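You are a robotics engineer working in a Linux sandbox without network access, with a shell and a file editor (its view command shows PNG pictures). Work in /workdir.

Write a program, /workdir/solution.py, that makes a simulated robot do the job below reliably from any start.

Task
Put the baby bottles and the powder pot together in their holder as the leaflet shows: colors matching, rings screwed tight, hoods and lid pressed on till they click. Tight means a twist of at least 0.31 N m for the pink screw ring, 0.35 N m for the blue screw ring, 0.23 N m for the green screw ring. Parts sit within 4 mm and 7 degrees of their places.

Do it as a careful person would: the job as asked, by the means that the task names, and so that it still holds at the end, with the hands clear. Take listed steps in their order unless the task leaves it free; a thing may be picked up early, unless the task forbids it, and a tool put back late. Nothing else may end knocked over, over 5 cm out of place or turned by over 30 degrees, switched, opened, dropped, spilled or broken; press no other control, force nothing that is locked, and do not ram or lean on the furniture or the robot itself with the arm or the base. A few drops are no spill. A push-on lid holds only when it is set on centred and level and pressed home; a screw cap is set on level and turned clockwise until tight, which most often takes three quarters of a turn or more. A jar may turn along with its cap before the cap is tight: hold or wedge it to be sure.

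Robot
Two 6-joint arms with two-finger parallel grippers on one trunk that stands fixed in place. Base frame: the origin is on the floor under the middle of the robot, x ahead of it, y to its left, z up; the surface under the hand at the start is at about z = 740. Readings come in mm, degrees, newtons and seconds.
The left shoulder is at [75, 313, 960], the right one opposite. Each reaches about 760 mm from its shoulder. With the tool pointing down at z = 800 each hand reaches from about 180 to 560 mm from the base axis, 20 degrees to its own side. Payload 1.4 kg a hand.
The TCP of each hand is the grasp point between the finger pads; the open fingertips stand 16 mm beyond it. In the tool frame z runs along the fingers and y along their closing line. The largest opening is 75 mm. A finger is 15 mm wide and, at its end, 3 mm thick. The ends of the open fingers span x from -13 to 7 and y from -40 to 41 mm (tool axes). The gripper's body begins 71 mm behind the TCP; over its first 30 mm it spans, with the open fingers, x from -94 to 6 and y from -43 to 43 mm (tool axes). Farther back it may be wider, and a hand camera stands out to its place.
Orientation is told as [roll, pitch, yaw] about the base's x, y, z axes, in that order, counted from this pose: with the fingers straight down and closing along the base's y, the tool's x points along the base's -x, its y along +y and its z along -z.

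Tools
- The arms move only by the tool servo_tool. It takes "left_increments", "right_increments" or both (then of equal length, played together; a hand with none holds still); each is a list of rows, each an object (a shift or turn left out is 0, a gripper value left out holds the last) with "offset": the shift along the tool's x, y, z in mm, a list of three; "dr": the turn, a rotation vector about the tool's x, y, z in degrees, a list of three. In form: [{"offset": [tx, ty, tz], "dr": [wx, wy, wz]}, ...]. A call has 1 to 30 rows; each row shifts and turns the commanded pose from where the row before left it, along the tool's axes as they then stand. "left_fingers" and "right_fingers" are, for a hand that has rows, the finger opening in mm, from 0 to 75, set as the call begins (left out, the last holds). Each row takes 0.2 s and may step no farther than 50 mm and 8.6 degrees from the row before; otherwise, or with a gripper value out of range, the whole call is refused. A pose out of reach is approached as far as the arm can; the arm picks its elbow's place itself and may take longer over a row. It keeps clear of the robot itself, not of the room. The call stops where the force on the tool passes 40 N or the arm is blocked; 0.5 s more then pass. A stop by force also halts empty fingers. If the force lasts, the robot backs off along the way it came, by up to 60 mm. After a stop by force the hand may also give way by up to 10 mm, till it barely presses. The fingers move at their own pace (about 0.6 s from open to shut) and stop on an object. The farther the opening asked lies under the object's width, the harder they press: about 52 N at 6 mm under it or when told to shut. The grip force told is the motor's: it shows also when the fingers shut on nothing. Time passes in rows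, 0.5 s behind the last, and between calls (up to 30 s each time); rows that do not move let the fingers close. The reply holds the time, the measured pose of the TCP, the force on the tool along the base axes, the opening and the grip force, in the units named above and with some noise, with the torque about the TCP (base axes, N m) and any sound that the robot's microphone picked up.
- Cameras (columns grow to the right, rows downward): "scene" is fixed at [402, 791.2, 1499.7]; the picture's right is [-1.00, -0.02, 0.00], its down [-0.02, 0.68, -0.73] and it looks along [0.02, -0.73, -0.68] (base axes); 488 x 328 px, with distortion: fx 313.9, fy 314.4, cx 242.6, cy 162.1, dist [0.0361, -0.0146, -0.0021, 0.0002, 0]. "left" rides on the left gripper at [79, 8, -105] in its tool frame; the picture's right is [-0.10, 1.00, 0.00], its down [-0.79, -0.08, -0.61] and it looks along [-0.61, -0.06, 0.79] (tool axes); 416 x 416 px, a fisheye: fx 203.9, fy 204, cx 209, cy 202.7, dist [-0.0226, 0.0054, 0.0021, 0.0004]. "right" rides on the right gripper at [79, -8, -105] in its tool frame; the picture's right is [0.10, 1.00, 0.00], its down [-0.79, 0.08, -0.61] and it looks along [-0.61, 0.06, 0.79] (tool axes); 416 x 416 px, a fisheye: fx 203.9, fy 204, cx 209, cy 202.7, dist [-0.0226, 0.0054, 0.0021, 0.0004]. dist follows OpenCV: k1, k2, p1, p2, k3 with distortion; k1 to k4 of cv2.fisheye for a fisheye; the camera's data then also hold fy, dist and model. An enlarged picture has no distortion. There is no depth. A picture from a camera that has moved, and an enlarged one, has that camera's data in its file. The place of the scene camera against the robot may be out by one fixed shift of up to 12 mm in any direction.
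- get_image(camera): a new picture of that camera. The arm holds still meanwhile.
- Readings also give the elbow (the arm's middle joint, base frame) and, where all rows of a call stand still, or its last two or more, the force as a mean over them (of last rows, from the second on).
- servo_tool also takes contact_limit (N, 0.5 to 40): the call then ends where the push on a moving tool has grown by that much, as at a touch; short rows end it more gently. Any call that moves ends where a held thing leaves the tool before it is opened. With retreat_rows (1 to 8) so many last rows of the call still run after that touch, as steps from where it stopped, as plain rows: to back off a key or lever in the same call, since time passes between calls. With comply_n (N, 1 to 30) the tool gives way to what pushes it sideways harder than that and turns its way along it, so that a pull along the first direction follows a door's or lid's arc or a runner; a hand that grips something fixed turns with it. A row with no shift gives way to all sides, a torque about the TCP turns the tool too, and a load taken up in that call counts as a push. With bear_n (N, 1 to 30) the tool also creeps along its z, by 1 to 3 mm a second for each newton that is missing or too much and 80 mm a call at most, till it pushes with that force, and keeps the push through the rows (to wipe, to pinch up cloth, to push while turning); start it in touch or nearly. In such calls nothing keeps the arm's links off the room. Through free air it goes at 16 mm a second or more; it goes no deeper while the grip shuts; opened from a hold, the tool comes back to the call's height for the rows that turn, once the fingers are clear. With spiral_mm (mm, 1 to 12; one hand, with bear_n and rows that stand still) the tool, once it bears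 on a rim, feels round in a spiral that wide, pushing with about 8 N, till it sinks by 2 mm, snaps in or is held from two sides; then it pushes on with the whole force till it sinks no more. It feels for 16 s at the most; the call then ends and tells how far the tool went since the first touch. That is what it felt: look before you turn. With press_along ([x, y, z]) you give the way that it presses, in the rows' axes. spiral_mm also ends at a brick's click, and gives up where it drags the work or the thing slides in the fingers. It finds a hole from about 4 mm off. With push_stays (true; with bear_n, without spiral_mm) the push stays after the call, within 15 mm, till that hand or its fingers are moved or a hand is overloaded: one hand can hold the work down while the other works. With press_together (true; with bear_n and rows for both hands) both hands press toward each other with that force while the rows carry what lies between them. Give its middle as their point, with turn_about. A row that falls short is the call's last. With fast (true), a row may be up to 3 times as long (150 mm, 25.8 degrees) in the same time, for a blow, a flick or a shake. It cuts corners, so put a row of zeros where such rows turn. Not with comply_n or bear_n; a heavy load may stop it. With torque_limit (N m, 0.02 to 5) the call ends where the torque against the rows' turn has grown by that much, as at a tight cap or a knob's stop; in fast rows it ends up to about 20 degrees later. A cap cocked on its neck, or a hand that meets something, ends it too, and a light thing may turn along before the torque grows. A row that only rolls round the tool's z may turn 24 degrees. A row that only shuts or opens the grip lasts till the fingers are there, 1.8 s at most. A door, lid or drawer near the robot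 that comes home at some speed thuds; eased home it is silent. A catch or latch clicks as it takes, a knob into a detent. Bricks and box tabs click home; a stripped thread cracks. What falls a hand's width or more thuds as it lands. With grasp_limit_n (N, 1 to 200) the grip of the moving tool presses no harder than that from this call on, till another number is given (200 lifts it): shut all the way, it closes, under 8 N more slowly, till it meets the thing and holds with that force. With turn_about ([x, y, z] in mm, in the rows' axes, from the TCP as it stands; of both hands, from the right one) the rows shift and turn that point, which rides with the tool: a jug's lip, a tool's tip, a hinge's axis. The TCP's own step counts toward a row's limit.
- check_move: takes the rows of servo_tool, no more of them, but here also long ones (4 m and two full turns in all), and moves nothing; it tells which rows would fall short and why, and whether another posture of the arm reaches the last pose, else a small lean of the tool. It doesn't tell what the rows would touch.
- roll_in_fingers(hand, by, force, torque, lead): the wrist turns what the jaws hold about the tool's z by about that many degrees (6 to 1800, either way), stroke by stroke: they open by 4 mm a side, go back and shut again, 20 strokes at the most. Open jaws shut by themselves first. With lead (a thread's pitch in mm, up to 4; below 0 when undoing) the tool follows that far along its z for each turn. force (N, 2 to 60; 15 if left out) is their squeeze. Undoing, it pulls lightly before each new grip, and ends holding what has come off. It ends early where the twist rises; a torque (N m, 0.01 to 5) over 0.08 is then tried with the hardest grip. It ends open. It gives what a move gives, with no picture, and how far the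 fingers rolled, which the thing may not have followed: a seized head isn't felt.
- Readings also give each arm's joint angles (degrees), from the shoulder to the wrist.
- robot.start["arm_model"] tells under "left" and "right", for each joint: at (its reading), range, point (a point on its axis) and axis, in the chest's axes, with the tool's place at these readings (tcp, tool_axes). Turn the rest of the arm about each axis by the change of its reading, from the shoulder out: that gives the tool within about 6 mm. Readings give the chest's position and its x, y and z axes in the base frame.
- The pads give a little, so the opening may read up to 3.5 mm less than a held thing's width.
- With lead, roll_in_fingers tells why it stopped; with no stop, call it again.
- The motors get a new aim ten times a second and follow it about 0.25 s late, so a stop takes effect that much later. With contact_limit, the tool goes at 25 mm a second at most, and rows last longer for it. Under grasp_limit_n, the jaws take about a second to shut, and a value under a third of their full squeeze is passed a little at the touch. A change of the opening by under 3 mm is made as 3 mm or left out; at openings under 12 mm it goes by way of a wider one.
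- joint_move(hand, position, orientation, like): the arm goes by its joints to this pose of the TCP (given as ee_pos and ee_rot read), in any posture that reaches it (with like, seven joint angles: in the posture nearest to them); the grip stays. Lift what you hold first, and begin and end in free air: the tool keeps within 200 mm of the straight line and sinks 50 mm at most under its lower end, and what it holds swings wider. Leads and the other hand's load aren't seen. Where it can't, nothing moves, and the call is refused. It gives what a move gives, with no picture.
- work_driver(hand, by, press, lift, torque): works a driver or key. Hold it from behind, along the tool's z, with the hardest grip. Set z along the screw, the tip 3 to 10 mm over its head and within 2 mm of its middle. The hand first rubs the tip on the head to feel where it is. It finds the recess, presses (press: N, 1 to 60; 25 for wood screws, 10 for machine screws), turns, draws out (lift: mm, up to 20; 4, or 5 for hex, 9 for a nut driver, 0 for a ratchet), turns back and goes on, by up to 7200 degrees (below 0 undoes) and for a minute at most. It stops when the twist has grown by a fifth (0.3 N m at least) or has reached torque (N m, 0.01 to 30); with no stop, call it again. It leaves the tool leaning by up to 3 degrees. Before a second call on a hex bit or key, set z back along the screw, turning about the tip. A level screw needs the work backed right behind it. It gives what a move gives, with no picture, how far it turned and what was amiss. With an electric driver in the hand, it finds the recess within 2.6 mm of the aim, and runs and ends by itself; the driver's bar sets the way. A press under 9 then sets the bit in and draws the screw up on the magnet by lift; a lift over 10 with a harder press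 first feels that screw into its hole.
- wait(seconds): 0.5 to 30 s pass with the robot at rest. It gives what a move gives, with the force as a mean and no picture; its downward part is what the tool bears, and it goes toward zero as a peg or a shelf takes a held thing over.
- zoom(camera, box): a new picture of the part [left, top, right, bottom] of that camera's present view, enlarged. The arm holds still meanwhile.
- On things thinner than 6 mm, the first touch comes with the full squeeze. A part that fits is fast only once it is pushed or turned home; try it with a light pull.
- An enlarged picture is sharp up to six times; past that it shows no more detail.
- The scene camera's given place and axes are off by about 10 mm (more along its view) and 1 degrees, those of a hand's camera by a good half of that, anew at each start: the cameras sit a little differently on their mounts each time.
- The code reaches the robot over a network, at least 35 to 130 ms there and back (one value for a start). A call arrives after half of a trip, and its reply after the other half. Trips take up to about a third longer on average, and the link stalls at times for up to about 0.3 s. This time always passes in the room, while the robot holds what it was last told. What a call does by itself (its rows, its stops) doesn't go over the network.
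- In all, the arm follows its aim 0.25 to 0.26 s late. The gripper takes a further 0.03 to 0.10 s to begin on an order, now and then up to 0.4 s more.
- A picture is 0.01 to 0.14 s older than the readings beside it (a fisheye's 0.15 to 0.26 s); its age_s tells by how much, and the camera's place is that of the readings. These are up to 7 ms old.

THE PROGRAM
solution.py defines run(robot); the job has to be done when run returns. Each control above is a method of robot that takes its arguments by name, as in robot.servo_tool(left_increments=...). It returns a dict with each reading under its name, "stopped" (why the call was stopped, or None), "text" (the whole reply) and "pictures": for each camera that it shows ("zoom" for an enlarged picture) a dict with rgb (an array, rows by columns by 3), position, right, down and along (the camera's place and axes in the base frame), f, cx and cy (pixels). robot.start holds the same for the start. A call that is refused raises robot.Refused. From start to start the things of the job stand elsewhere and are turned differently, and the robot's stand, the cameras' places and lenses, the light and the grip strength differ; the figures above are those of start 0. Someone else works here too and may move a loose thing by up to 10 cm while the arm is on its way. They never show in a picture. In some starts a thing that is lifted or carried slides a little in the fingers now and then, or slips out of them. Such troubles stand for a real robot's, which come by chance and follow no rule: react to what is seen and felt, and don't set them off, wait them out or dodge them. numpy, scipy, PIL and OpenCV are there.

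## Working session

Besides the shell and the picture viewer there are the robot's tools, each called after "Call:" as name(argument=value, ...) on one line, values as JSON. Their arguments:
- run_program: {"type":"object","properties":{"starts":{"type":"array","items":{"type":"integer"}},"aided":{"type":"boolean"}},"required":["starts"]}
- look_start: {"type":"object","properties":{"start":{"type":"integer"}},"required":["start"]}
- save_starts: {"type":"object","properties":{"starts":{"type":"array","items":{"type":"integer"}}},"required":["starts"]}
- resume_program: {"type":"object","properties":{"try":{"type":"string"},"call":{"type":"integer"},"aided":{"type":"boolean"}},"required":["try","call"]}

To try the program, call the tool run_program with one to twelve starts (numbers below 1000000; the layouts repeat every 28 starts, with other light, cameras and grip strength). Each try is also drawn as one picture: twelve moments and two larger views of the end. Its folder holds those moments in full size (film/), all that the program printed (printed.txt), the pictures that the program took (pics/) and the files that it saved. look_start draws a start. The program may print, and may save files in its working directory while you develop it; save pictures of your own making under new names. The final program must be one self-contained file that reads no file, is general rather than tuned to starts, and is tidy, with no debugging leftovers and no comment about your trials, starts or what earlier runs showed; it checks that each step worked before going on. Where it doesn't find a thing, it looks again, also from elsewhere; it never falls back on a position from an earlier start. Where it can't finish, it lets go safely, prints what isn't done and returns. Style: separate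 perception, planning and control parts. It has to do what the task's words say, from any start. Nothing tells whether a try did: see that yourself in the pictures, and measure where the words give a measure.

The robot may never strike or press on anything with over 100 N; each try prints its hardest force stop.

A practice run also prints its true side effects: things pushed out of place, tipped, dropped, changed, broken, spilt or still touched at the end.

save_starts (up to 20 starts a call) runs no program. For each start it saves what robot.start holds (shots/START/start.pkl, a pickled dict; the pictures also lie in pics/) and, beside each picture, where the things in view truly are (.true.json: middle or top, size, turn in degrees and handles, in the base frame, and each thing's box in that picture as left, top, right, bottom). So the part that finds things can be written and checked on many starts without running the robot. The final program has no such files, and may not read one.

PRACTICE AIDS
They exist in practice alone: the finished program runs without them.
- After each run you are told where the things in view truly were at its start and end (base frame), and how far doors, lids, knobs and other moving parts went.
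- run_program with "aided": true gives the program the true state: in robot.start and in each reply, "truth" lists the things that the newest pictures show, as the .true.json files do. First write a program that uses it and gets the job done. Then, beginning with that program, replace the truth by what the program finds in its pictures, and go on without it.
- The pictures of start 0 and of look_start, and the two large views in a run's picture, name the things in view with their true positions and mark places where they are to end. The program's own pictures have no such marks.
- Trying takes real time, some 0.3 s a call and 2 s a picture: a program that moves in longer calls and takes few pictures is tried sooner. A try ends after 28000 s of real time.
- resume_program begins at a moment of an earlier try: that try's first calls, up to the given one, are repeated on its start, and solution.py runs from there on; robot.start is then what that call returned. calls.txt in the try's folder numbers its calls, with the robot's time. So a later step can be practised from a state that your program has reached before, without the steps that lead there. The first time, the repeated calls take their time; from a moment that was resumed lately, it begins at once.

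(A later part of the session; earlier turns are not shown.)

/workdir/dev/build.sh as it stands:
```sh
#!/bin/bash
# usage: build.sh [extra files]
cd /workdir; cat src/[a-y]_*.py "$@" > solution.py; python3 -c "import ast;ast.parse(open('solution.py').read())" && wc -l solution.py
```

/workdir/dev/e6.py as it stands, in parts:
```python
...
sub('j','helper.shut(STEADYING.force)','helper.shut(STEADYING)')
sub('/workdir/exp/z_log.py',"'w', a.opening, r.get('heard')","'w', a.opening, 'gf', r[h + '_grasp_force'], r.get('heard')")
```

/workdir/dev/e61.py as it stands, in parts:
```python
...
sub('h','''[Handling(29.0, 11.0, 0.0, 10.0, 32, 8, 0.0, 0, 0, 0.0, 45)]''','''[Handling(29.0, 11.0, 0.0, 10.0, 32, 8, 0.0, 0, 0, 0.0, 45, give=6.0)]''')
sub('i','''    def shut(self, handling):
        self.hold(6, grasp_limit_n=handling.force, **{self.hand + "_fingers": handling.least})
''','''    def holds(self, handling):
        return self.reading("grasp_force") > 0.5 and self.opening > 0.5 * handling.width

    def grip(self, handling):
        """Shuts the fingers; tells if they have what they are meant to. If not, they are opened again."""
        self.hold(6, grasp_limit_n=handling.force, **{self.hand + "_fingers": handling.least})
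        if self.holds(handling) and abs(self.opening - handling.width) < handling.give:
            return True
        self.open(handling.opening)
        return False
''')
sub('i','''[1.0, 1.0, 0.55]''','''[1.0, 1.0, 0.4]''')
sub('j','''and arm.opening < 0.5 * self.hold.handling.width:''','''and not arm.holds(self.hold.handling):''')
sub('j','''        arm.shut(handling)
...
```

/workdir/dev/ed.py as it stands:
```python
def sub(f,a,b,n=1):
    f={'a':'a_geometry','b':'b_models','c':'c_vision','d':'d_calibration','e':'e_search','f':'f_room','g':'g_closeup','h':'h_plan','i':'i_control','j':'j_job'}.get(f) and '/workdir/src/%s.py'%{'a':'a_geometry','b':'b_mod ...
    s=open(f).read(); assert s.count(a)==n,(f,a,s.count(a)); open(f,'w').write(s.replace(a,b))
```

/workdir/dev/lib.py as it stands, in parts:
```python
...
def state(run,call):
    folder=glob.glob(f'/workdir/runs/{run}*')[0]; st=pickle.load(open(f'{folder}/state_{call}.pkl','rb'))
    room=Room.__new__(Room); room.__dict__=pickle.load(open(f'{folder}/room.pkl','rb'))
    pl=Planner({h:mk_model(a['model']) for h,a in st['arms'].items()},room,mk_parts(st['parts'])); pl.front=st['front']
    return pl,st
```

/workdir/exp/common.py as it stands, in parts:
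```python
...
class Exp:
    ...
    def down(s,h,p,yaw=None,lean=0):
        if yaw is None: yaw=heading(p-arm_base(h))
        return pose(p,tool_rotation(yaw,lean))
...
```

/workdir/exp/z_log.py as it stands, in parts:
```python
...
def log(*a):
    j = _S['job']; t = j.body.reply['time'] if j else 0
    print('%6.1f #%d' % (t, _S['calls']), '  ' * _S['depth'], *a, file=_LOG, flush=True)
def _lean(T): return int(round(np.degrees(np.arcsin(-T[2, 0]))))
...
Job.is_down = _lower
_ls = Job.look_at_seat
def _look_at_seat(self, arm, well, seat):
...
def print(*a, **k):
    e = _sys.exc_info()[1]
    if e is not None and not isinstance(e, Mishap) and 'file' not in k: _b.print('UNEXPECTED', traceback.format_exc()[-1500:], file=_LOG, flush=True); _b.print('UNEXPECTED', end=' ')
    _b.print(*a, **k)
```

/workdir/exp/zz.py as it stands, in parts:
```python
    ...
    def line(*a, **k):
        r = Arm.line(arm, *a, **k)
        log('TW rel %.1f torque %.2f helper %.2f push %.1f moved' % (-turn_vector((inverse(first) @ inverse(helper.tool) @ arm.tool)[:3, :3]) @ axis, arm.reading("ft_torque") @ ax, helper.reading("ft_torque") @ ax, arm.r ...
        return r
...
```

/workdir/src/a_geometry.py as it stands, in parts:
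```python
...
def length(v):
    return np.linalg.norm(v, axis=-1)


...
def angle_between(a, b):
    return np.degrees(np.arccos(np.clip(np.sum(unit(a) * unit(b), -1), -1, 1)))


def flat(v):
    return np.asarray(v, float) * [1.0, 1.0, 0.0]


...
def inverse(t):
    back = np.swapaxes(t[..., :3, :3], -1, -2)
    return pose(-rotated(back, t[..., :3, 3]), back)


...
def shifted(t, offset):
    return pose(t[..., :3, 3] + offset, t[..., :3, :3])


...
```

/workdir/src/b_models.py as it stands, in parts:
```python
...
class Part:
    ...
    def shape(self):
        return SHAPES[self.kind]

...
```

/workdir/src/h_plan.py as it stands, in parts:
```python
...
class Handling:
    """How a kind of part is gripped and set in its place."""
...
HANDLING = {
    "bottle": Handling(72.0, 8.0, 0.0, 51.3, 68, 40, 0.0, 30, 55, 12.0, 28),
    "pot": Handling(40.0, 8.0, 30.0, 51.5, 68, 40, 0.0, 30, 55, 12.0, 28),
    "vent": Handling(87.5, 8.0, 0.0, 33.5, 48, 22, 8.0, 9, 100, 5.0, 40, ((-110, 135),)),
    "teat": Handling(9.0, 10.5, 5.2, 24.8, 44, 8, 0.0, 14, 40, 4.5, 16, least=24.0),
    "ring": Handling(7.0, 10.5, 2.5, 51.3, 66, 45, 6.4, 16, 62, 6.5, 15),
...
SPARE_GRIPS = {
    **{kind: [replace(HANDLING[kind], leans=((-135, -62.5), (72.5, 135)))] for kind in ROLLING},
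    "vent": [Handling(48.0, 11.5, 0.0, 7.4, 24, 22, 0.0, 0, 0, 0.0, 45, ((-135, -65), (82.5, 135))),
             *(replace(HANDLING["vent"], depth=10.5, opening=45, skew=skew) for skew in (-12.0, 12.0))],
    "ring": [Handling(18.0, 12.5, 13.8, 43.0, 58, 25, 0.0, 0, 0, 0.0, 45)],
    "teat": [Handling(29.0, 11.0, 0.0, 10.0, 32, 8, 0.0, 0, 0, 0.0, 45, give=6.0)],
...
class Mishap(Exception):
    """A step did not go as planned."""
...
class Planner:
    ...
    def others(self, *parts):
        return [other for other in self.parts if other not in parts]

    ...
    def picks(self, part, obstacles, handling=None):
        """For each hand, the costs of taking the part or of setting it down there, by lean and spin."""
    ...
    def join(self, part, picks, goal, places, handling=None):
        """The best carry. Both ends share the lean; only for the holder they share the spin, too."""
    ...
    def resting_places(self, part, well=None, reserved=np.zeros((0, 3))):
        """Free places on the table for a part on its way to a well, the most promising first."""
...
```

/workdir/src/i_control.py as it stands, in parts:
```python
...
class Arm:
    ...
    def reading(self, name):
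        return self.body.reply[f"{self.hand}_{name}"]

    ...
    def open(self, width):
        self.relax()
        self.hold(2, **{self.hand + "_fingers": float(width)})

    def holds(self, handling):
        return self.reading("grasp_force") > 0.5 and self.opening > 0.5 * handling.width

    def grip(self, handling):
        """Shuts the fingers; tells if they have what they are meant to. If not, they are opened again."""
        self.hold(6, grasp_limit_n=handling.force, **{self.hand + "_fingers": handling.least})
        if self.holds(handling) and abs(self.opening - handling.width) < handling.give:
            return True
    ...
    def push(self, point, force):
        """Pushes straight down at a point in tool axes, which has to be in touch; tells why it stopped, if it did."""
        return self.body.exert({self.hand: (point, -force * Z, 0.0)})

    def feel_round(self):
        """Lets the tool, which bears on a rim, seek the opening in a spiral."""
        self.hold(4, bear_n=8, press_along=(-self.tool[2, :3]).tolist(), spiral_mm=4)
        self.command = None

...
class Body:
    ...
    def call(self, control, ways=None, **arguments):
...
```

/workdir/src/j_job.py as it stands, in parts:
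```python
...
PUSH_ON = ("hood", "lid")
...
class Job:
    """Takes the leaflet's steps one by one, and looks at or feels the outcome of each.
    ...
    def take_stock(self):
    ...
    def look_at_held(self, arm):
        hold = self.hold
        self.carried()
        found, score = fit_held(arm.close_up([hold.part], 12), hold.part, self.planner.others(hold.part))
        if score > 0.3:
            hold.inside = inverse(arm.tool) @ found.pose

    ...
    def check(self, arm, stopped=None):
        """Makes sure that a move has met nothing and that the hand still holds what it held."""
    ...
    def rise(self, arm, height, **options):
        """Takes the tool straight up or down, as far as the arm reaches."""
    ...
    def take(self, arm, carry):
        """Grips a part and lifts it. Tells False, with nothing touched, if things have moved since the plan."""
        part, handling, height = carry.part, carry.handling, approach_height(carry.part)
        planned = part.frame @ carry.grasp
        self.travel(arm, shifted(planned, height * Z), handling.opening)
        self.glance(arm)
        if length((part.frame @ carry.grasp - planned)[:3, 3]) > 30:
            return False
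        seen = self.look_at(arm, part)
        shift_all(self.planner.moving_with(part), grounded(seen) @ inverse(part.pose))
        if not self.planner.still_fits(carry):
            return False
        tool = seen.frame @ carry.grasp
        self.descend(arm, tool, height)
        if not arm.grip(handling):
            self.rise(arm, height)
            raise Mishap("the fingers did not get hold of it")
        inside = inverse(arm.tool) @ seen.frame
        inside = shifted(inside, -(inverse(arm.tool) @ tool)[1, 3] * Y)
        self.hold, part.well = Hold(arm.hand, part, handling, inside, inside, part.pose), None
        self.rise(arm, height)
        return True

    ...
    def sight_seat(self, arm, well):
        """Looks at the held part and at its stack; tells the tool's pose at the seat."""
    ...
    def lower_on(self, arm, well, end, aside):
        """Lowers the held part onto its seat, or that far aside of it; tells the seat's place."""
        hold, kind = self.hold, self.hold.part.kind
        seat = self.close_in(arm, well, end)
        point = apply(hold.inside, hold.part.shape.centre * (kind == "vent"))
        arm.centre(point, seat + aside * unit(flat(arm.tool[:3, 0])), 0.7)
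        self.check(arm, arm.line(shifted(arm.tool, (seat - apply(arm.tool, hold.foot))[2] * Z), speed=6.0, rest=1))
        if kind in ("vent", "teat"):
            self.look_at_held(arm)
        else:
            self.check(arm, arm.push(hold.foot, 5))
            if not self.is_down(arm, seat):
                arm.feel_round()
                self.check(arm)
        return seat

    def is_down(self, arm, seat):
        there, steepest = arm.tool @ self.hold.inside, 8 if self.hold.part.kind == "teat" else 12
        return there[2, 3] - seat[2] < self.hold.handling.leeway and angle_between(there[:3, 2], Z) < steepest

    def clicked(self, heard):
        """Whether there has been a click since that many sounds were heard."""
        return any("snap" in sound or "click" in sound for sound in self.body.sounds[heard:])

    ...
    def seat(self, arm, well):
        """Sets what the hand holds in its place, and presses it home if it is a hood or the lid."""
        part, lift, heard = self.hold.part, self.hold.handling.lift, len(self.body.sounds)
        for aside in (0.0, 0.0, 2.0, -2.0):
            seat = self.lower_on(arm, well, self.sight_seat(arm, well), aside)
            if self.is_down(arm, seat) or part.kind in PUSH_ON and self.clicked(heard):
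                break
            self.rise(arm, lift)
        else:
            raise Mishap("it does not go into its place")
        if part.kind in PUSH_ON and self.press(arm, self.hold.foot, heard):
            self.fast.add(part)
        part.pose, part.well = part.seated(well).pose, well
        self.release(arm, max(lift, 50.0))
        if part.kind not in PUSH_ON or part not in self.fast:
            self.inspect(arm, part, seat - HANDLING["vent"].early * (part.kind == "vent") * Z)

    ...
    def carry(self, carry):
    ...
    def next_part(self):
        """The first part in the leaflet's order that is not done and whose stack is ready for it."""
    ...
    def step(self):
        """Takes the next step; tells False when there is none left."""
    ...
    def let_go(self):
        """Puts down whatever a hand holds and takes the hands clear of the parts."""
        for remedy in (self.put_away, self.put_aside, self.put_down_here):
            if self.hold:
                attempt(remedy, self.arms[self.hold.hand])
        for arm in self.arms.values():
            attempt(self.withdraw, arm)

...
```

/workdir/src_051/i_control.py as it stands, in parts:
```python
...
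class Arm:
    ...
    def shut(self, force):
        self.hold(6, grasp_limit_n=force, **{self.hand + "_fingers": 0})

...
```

```bash
cd /workdir/dev; OMP_NUM_THREADS=1 python3 tl.py '052*' '054*' '056*' 2>&1 | cut -c1-170
```

```text
start20 85 w26.6 l5 q3 94  | d[0 2] vb[-1  0] tilt 0/0 z881 | d[-1  1] vb[-1  0] tilt 4/0 z865 T  [ 2.2 -0.8 -2.7]
start20 93 w26.2 l3 q3 101  | d[-9 -3] vb[7 2] tilt 2/9 z875 | d[0 0] vb[-1  0] tilt 1/1 z865 T  [ 0.1 -0.6  2. ]
start20 101 w22.4 l4 q3 79  | d[ 0 -1] vb[ 0 -1] tilt 1/0 z876 | d[-4  0] vb[0 0] tilt 7/0 z870 F  [1.4 1.1 8.2]
start20 106 w22.4 l19 q3 99  | d[ 5 -2] vb[0 0] tilt 8/0 z880 | d[1 1] vb[-1  1] tilt 6/1 z870 T  [3.8 3.4 0.8]
start20 114 w24.3 l-9 q3 76  | d[-1  0] vb[-1  0] tilt 1/0 z872 | d[0 0] vb[-1  0] tilt 0/0 z865 T  [0.3 0.3 3.5]
start3 116 w25.8 l0 q3 105  | d[ 2 -3] vb[-1  0] tilt 1/0 z877 | d[-1  0] vb[0 0] tilt 1/0 z869 T  [-1.4 -0.7 -8. ]
start3 124 w26.2 l4 q3 100  | d[-3  2] vb[ 0 -1] tilt 1/0 z876 | d[0 0] vb[-1  0] tilt 0/0 z865 T  [-1.1  0.8  3.5]
start3 138 w26.2 l4 q3 76  | d[-3  0] vb[-1  1] tilt 2/0 z878 | d[0 0] vb[-1 -1] tilt 1/1 z865 F  [-0.2  0.5  6.3]
start3 143 w26.2 l3 q3 74  | d[-2 -2] vb[ 1 -1] tilt 4/0 z871 | d[0 1] vb[ 0 -1] tilt 0/0 z865 F  [-1.2 -1.3  6.8]
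start3 148 w26.2 l0 q3 69  | d[-2  2] vb[ 0 -1] tilt 3/0 z874 | d[1 0] vb[-1 -1] tilt 0/0 z865 F  [-2.   0.2  5.1]
start3 153 w26.4 l-5 q3 73  | d[-5 -2] vb[1 0] tilt 4/0 z873 | d[0 1] vb[0 0] tilt 0/0 z865 T  [-1.   0.   2.9]
start4 135 w25.9 l12 q3 56  | d[ 1 -3] vb[-1  0] tilt 2/0 z877 | d[0 1] vb[-1  0] tilt 3/0 z865 T  [1.3 0.3 2.1]
start4 143 w25.9 l7 q3 64  | d[1 3] vb[0 1] tilt 1/0 z877 | d[-1  1] vb[-1 -1] tilt 1/1 z865 T  [0.9 0.3 1.5]
start4 151 w26.4 l9 q3 75  | d[1 0] vb[0 0] tilt 4/0 z880 | d[1 0] vb[-1  1] tilt 1/0 z866 T  [-0.5 -0.4  1.3]
start33 140 w22.6 l-7 q3 66  | d[-2  3] vb[0 0] tilt 1/0 z882 | d[2 1] vb[-1  0] tilt 2/2 z874 F  [1.  0.3 7.5]
start33 145 w26.4 l-7 q3 66  | d[2 1] vb[0 0] tilt 1/0 z882 | d[0 1] vb[0 1] tilt 1/0 z865 T  [-1.  -0.3  0. ]
start33 153 w26.0 l6 q3 93  | d[1 0] vb[-1  0] tilt 0/0 z883 | d[1 0] vb[0 1] tilt 1/0 z865 T  [-0.7 -0.8  0.1]
start33 161 w26.7 l6 q3 75  | d[2 0] vb[-1  0] tilt 1/0 z884 | d[2 0] vb[0 0] tilt 1/0 z865 T  [ 0.2  0.1 -3.8]
start35 138 w26.3 l5 q3 84  | d[1 2] vb[0 0] tilt 1/0 z884 | d[1 0] vb[1 0] tilt 1/0 z865 T  [-0.8 -0.6 -0.9]
start35 146 w26.8 l17 q3 90  | d[-8  3] vb[10 -2] tilt 0/10 z873 | d[0 1] vb[0 1] tilt 1/0 z866 T  [1.1 0.5 2. ]
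start35 154 w26.0 l23 q3 104  | d[-1  1] vb[1 0] tilt 2/0 z877 | d[-1  1] vb[-1 -1] tilt 2/0 z865 T  [ 1.5 -0.3  1.2]
start39 136 w24.7 l-15 q3 51  | d[ 0 -1] vb[0 0] tilt 1/0 z879 | d[0 1] vb[1 0] tilt 1/0 z870 F  [-1.8  2.3 11.6]
start39 141 w26.5 l-14 q3 42  | d[3 2] vb[1 0] tilt 0/0 z875 | d[-1  1] vb[-1 -1] tilt 0/0 z865 T  [ 0.  -0.5  5.6]
start39 149 w26.3 l27 q3 121  | d[0 0] vb[1 0] tilt 0/0 z877 | d[1 0] vb[1 1] tilt 0/0 z865 T  [-0.1  0.8 -0. ]
start39 157 w21.2 l6 q3 56  | d[-2  0] vb[-1  0] tilt 1/0 z877 | d[-1 -1] vb[0 0] tilt 1/0 z874 F  [1.6 1.6 7.5]
start39 162 w21.2 l6 q3 60  | d[-1  0] vb[0 0] tilt 0/0 z877 | d[1 1] vb[0 0] tilt 1/0 z873 F  [-0.3 -0.4  6.3]
start39 167 w21.8 l5 q3 60  | d[-2  0] vb[0 1] tilt 0/0 z876 | d[6 3] vb[0 0] tilt 9/0 z870 T  [-1.8 -0.4  6.2]
start40 125 w22.5 l26 q3 80  | d[ 12 -11] vb[0 1] tilt 11/0 z891 | d[ 11 -13] vb[-1  0] tilt 11/2 z871 F  [3.7 2.3 7.8]
start40 130 w20.7 l16 q3 63  | d[ 6 -7] vb[0 0] tilt 1/0 z883 | d[ 7 -7] vb[1 0] tilt 4/0 z873 F  [-2.  -0.1 -0.4]
start40 135 w21.3 l29 q3 86  | d[2 1] vb[0 0] tilt 18/0 z878 | d[4 0] vb[-1  0] tilt 18/0 z868 T  [-4.9 -1.9  3.1]
start40 163 w26.1 l5 q3 90  | d[0 0] vb[ 0 -1] tilt 1/0 z882 | d[1 0] vb[1 0] tilt 1/0 z865 T  [-0.2 -0.8 -3.5]
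start40 171 w23.1 l7 q3 75  | d[-10  -9] vb[8 7] tilt 1/6 z881 | d[ 0 -2] vb[ 0 -1] tilt 1/0 z874 T  [4.1 1.3 5.8]
start43 135 w26.9 l-1 q3 72  | d[-2  0] vb[0 0] tilt 1/0 z889 | d[-1  1] vb[-1  0] tilt 1/0 z873 T  [-0.9  0.6  1.5]
start43 144 w26.2 l2 q3 79  | d[-3  2] vb[0 0] tilt 0/0 z880 | d[0 1] vb[-1  0] tilt 2/1 z865 F  [-3.1  2.5 -2.2]
start43 150 w26.2 l17 q3 88  | d[2 0] vb[-1  0] tilt 15/0 z883 | d[-1 -3] vb[-1  0] tilt 13/0 z873 F  [ 1.7  3.  10.4]
start43 156 w26.2 l22 q3 99  | d[3 2] vb[-1  0] tilt 18/0 z874 | d[5 1] vb[-1  0] tilt 17/0 z867 T  [-2.9  1.5  0.6]
start43 169 w26.6 l-8 q3 84  | d[-4  3] vb[-1  0] tilt 11/0 z882 | d[-4  1] vb[-1 -1] tilt 11/0 z870 T  [1.2 1.5 1.4]
start44 108 w23.8 l20 q3 48  | d[0 2] vb[1 1] tilt 1/0 z876 | d[-1  1] vb[ 1 -1] tilt 0/0 z872 F  [ 0.2 -0.7  8.6]
start44 114 w23.8 l21 q3 48  | d[0 0] vb[1 0] tilt 0/0 z876 | d[-1  0] vb[-1 -1] tilt 2/1 z871 F  [0.6 3.5 8.7]
start44 120 w23.9 l19 q3 46  | d[0 0] vb[1 0] tilt 4/0 z872 | d[5 0] vb[0 0] tilt 15/0 z865 F  [-1.1 -2.   4.5]
start44 126 w23.8 l20 q3 43  | d[3 1] vb[0 0] tilt 14/0 z873 | d[-2 -2] vb[0 0] tilt 11/0 z873 F  [ 0.6  5.5 10.2]
start44 136 w26.0 l-12 q3 49  | d[-2  1] vb[0 0] tilt 0/0 z878 | d[-1 -1] vb[-1 -1] tilt 1/0 z865 T  [1.8 0.5 2.5]
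start44 145 w23.8 l9 q3 60  | d[-2  0] vb[0 1] tilt 1/0 z872 | d[1 0] vb[-1 -1] tilt 5/0 z870 F  [ 1.2 -0.5  6.7]
start44 151 w26.2 l8 q3 62  | d[2 0] vb[-1  0] tilt 4/0 z880 | d[4 0] vb[-2 -1] tilt 8/4 z864 T  [ 0.5  0.2 -0.2]
start44 160 w26.0 l2 q3 73  | d[ 2 -1] vb[0 0] tilt 1/0 z877 | d[ 1 -1] vb[0 0] tilt 2/0 z865 T  [-0.2  0.4  0.8]
start67 158 w25.9 l-10 q3 43  | d[-2  2] vb[0 0] tilt 1/0 z880 | d[-1  1] vb[1 0] tilt 4/0 z866 T  [1.  0.4 3.6]
start67 189 w24.4 l2 q3 73  | d[-2  1] vb[1 0] tilt 0/0 z881 | d[0 0] vb[0 1] tilt 1/0 z865 T  [-0.4  0.3  1.3]
start68 147 w26.2 l10 q3 53  | d[-7 -3] vb[9 1] tilt 0/11 z879 | d[ 2 -1] vb[1 1] tilt 6/0 z866 T  [-1.5 -1.5  1.6]
start68 156 w25.6 l4 q3 91  | d[-1 -1] vb[-1  1] tilt 1/0 z879 | d[4 0] vb[-1  1] tilt 8/0 z868 F  [-1.4 -0.1  4.9]
start68 162 w26.4 l2 q3 91  | d[ 1 -1] vb[1 1] tilt 6/0 z879 | d[3 0] vb[-1  1] tilt 5/2 z864 T  [-0.8 -0.3  1.9]
start68 171 w23.6 l7 q3 74  | d[1 0] vb[-1 -1] tilt 1/0 z882 | d[2 1] vb[0 0] tilt 6/0 z872 F  [-0.1 -0.7  6.9]
start68 177 w26.0 l5 q3 67  | d[-1  1] vb[0 0] tilt 2/0 z878 | d[ 1 -2] vb[-1  1] tilt 3/1 z864 T  [ 0.6  0.1 -0.5]
```

```bash
cd /workdir/dev; sed -n 300,314p ../src/j_job.py; cat > /tmp/e.py <<'EOF'
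from ed import sub
sub('h','''Handling(9.0, 10.5, 5.2, 24.8, 44, 8, 0.0, 14, 40, 4.5, 16, least=24.0)''','''Handling(9.0, 10.5, 5.4, 22.4, 44, 8, 6.0, 11, 34, 9.0, 16, least=22.0, give=2.4)''')
sub('i','''    def holds(self, handling):
        return self.reading("grasp_force") > 0.5 and self.opening > 0.5 * handling.width

    def grip(self, handling):
        """Shuts the fingers; tells if they have what they are meant to. If not, they are opened again."""
        self.hold(6, grasp_limit_n=handling.force, **{self.hand + "_fingers": handling.least})
''','''    def shut(self, handling):
        for _ in range(2):
            if not self.hold(6, grasp_limit_n=handling.force, **{self.hand + "_fingers": handling.least}):
                break

    def holds(self, handling):
        """Whether there is something between the shut fingers; a light grip that does not show is read again."""
        if self.reading("grasp_force") < 1:
            self.body.call("wait", seconds=0.5)
        return self.reading("grasp_force") > 0.5 and self.opening > 0.5 * handling.width

    def grip(self, handling):
        """Shuts the fingers; tells if they have what they are meant to. If not, they are opened again."""
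        self.shut(handling)
''')
sub('j','''        if not arm.grip(handling):
            self.rise(arm, height)
            raise Mishap("the fingers did not get hold of it")
        inside''','''        if not arm.grip(handling):
            self.check(arm, arm.line(shifted(arm.tool, 3 * Z), speed=6.0, rest=1))
            if not arm.grip(handling):
                self.rise(arm, height)
                raise Mishap("the fingers did not get hold of it")
        inside''')
sub('j','''        """Lowers the held part onto its seat, or that far aside of it; tells the seat's place."""''','''        """Lowers the held part onto its seat, or that far aside of it; tells the seat's place and if it is down."""''')
sub('j','''        if kind in ("vent", "teat"):
            self.look_at_held(arm)
        else:
            self.check(arm, arm.push(hold.foot, 5))
            if not self.is_down(arm, seat):
                arm.feel_round()
                self.check(arm)
        return seat

    def is_down(self, arm, seat):
        there, steepest = arm.tool @ self.hold.inside, 8 if self.hold.part.kind == "teat" else 12
        return there[2, 3] - seat[2] < self.hold.handling.leeway and angle_between(there[:3, 2], Z) < steepest
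''','''        if kind == "teat":
            return seat, self.slide_on(arm)
        if kind == "vent":
            self.look_at_held(arm)
        else:
            self.check(arm, arm.push(hold.foot, 5))
            if not self.is_down(arm, seat):
                arm.feel_round()
                self.check(arm)
        return seat, self.is_down(arm, seat)

    def is_down(self, arm, seat):
        there = arm.tool @ self.hold.inside
        return there[2, 3] - seat[2] < self.hold.handling.leeway and angle_between(there[:3, 2], Z) < 12

    def slide_on(self, arm):
        """Pushes a teat down by its rim with loosened fingers, as it fits the vent's knob only while it is round.

        Tells if it is on the knob; it can't be squeezed flat then. If it is not, the fingers have it again.
        """
        hold, before = self.hold, arm.tool @ self.hold.inside
        arm.open(hold.part.shape.soft + 2)
        arm.line(shifted(arm.tool, -(hold.handling.early + 1) * Z), speed=4.0, rest=1)
        arm.shut(hold.handling)
        self.check(arm)
        hold.inside = inverse(arm.tool) @ before
        return arm.opening > hold.handling.width + 2
''')
sub('j','''            seat = self.lower_on(arm, well, self.sight_seat(arm, well), aside)
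            if self.is_down(arm, seat) or part.kind in PUSH_ON and self.clicked(heard):''','''            seat, down = self.lower_on(arm, well, self.sight_seat(arm, well), aside)
            if down or part.kind in PUSH_ON and self.clicked(heard):''')
sub('j','''seat - HANDLING["vent"].early * (part.kind == "vent") * Z)''','''seat - HANDLING[part.kind].early * (part.kind != "ring") * Z)''')
f='/workdir/exp/z_log.py'; s=open(f).read()
s=s.replace("_ls = Job.look_at_seat","""_so = Job.slide_on
def _slide_on(self, arm):
    def tr():
        T = self.body.call('get_image', camera=arm.hand).get('truth') if AIDED else None
        if not T: return ''
        c = (arm.tool @ self.hold.inside)[:3, 3]; near = lambda k: min([t for t in T if k in t['name']], key=lambda t: length(flat(np.array(t['centre']) - c)), default=None)
        t, v = near('teat'), near('vent')
        return '?' if t is None or v is None else 'd%s tilt %d/%d z%d' % ((np.array(t['centre']) - v['centre'])[:2].astype(int), t['tilt'], v['tilt'], t['foot_top_z'][0])
    w = arm.opening; a = tr(); r = _so(self, arm); log('SLIDE', r, 'lean', _lean(arm.tool), 'q3 %.0f' % arm.q[2], 'w', w, arm.opening, 'gf', arm.reading('grasp_force'), '|', a, '|', tr()); return r
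Job.slide_on = _slide_on
_ls = Job.look_at_seat""")
open(f,'w').write(s)
EOF
PYTHONPATH=. python3 /tmp/e.py
cat > ../exp/z_teat2.py <<'EOF'

def run(robot):
    job = Job(robot); _S['job'] = job; job.take_stock(); pl = job.planner
    while job.next_part().kind != 'teat' or not job.holder_set:
        if not job.step(): return
    job.next_part = (lambda f: lambda: (lambda p: p if p and p.kind == 'teat' else None)(f()))(job.next_part)
    low = Job.lower_on; plan = [0, 0, 0, 0, 0, 0, 1.5, -1.5, 1.5, 0, 0, 0, 2.5, -2.5, 2.5, 3.5, -3.5, 0]; state = dict(first=True)
    def lower(self, arm, well, end, aside):
        if state['first'] and plan: aside = plan.pop(0)
        state['first'] = False; log('ASIDE', aside); return low(self, arm, well, end, aside)
    Job.lower_on = lower
    while plan:
        for _ in range(12):
            state['first'] = True; job.failures.clear(); job.hops.clear(); pl.failed.clear()
            if job.next_part() is None and not job.unsure or not job.step(): break
        teats = [p for p in job.parts if p.kind == 'teat' and p.well]
        if not teats or not plan: break
        for part in teats:
            try:
                well, part.well = part.well, None; H = SPARE_GRIPS['teat'][0]; others = pl.others(part); picks = pl.picks(part, others, H)
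                options = [pl.join(part, picks, r, pl.picks(r, others, H), H) for ways in itertools.islice(pl.resting_places(part, well), 8) for r in ways]
                job.carry(min(options, key=lambda c: c.cost))
            except Mishap as m: print('off', m); job.let_go()
EOF
./build.sh exp/z_log.py exp/zz.py exp/z_teat2.py; cd ..; python3 -c "import solution"
```

```text
        if end is None:
            raise Mishap("its place can't be reached")
        return end

    def sight_seat(self, arm, well):
        """Looks at the held part and at its stack; tells the tool's pose at the seat."""
        hold, stack, tried = self.hold, self.planner.stack(well), []
        for _ in range(4):
            hover = shifted(self.seat_stance(arm, well), hold.handling.lift * Z)
            tried.append(self.planner.viewpoint(hold, hover, stack[-1], tried))
            self.travel(arm, tried[-1])
            if self.glance(arm) > 25:
                continue
            self.look_at_held(arm)
            foot = self.look_at_stack(arm, stack)
3003 solution.py
```

Call:
run_program(starts=[44,68], aided=true)

```text
start 44: the program ran to its end; ended at 1618 s after 1033 calls; force stops 0; side effects: bb teat2 on the floor; picture: runs/057_start44/film.png
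truly, at the start (base frame, mm): bottle holder middle [534.0, -80.0, 757.0], turned -90.0 degrees; pink baby bottle middle [380.0, -58.0, 796.0], turned -110.0 degrees; vent tube middle [324.0, -417.0, 752.0], turned -157.0 degrees; rubber teat middle [513.0, -472.0, 758.0], turned -149.0 degrees; blue baby bottle middle [466.0, 290.0, 796.0], turned -177.0 degrees; vent tube middle [597.0, -311.0, 800.0], turned 91.0 degrees; rubber teat middle [381.0, -188.0, 758.0], turned 62.0 degrees; green baby bottle middle [674.0, 238.0, 796.0], turned 66.0 degrees; vent tube middle [352.0, -362.0, 752.0], turned 54.0 degrees; rubber teat middle [399.0, -434.0, 758.0], turned -132.0 degrees; milk powder pot middle [419.0, 193.0, 770.0], turned 57.0 degrees; pink screw ring middle [504.0, -336.0, 751.0], turned -143.0 degrees; pink bottle hood middle [544.0, 377.0, 762.0], turned 90.0 degrees; blue screw ring middle [742.0, -351.0, 751.0], turned 175.0 degrees; blue bottle hood middle [436.0, 388.0, 762.0], turned -63.0 degrees; green screw ring middle [625.0, -74.0, 751.0], turned 110.0 degrees
truly, at the end (base frame, mm): bottle holder middle [342.0, -2.0, 757.0], turned -91.0 degrees; pink baby bottle middle [343.0, 119.0, 804.0], turned -109.0 degrees; vent tube middle [342.0, -41.0, 825.0], turned -126.0 degrees; rubber teat middle [171.0, 49.0, 64.0], turned -73.0 degrees; blue baby bottle middle [342.0, 38.0, 804.0], turned -176.0 degrees; vent tube middle [344.0, 119.0, 825.0], turned 114.0 degrees; rubber teat middle [507.0, -134.0, 758.0], turned 106.0 degrees; green baby bottle middle [341.0, -41.0, 804.0], turned 96.0 degrees; vent tube middle [342.0, 38.0, 825.0], turned 113.0 degrees; milk powder pot middle [341.0, -122.0, 779.0], turned 57.0 degrees; pink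 screw ring middle [504.0, -336.0, 751.0], turned -143.0 degrees; pink bottle hood middle [544.0, 377.0, 762.0], turned 90.0 degrees; blue screw ring middle [742.0, -351.0, 751.0], turned 175.0 degrees; blue bottle hood middle [436.0, 388.0, 762.0], turned -63.0 degrees; green screw ring middle [625.0, -74.0, 751.0], turned 110.0 degrees; green bottle hood middle [443.0, -257.0, 762.0], turned -53.0 degrees
amber teat: it slipped out of the fingers
amber teat: it slipped out of the fingers
amber teat: the fingers did not get hold of it
amber teat: the fingers did not get hold of it
amber teat: the fingers did not get hold of it
amber teat: the fingers did not get hold of it
amber teat: the fingers did not get hold of it
amber teat: the fingers did not get hold of it
amber teat: the fingers did not get hold of it
amber teat: the fingers did not get hold of it
amber teat: the fingers did not get hold of it
amber teat: the fingers did not get hold of it
amber teat: the fingers did not get hold of it
amber teat: the fingers did not get hold of it

start 68: the program ran to its end; ended at 1709 s after 1022 calls; force stops 0; side effects: none; picture: runs/057_start68/film.png
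truly, at the start (base frame, mm): bottle holder middle [564.0, -160.0, 757.0], turned 84.0 degrees; pink baby bottle middle [563.0, 102.0, 796.0], turned -119.0 degrees; vent tube middle [405.0, -366.0, 752.0], turned 27.0 degrees; rubber teat middle [501.0, -434.0, 758.0], turned 115.0 degrees; blue baby bottle middle [429.0, -9.0, 796.0], turned 0.0 degrees; vent tube middle [630.0, -460.0, 756.0], turned 51.0 degrees; rubber teat middle [320.0, -540.0, 758.0], turned 15.0 degrees; green baby bottle middle [604.0, 280.0, 796.0], turned -110.0 degrees; vent tube middle [678.0, -389.0, 752.0], turned -157.0 degrees; rubber teat middle [463.0, -184.0, 758.0], turned 177.0 degrees; milk powder pot middle [472.0, 100.0, 770.0], turned -48.0 degrees; pink screw ring middle [306.0, -340.0, 751.0], turned -44.0 degrees; pink bottle hood middle [427.0, 215.0, 762.0], turned 136.0 degrees; blue screw ring middle [399.0, -110.0, 751.0], turned -48.0 degrees; blue bottle hood middle [356.0, 71.0, 762.0], turned -30.0 degrees; green screw ring middle [399.0, -489.0, 751.0], turned 124.0 degrees
truly, at the end (base frame, mm): bottle holder middle [358.0, 19.0, 757.0], turned 89.0 degrees; pink baby bottle middle [357.0, -101.0, 804.0], turned -110.0 degrees; vent tube middle [358.0, -23.0, 825.0], turned 65.0 degrees; rubber teat middle [491.0, -157.0, 758.0], turned 121.0 degrees; blue baby bottle middle [358.0, -22.0, 804.0], turned 0.0 degrees; vent tube middle [357.0, -101.0, 825.0], turned 93.0 degrees; rubber teat middle [480.0, -20.0, 751.0], turned -62.0 degrees; green baby bottle middle [359.0, 59.0, 804.0], turned -87.0 degrees; vent tube middle [359.0, 60.0, 825.0], turned -117.0 degrees; rubber teat middle [366.0, 267.0, 758.0], turned 169.0 degrees; milk powder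 pot middle [360.0, 138.0, 779.0], turned -34.0 degrees; pink screw ring middle [306.0, -340.0, 751.0], turned -44.0 degrees; pink bottle hood middle [427.0, 215.0, 762.0], turned 136.0 degrees; blue screw ring middle [444.0, -307.0, 751.0], turned -48.0 degrees; blue bottle hood middle [378.0, -242.0, 762.0], turned -28.0 degrees; green screw ring middle [399.0, -489.0, 751.0], turned 124.0 degrees
cream pot: it does not sit right
green bottle: the hand does not get to it
teal vent: the fingers did not get hold of it
amber teat: it slipped out of the fingers
amber teat: there is no way to take it
amber teat: there is no way to take it
amber teat: there is no way to take it
amber teat: there is no way to take it
amber teat: there is no way to take it
amber teat: there is no way to take it
amber teat: there is no way to take it
amber teat: there is no way to take it
amber teat: there is no way to take it
amber teat: the fingers did not get hold of it
amber teat: the fingers did not get hold of it
amber teat: the fingers did not get hold of it
amber teat: the fingers did not get hold of it
amber teat: the fingers did not get hold of it
amber teat: the fingers did not get hold of it
amber teat: the fingers did not get hold of it
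amber teat: the fingers did not get hold of it
amber teat: the fingers did not get hold of it
amber teat: the fingers did not get hold of it
amber teat: the fingers did not get hold of it
amber teat: the fingers did not get hold of it
```

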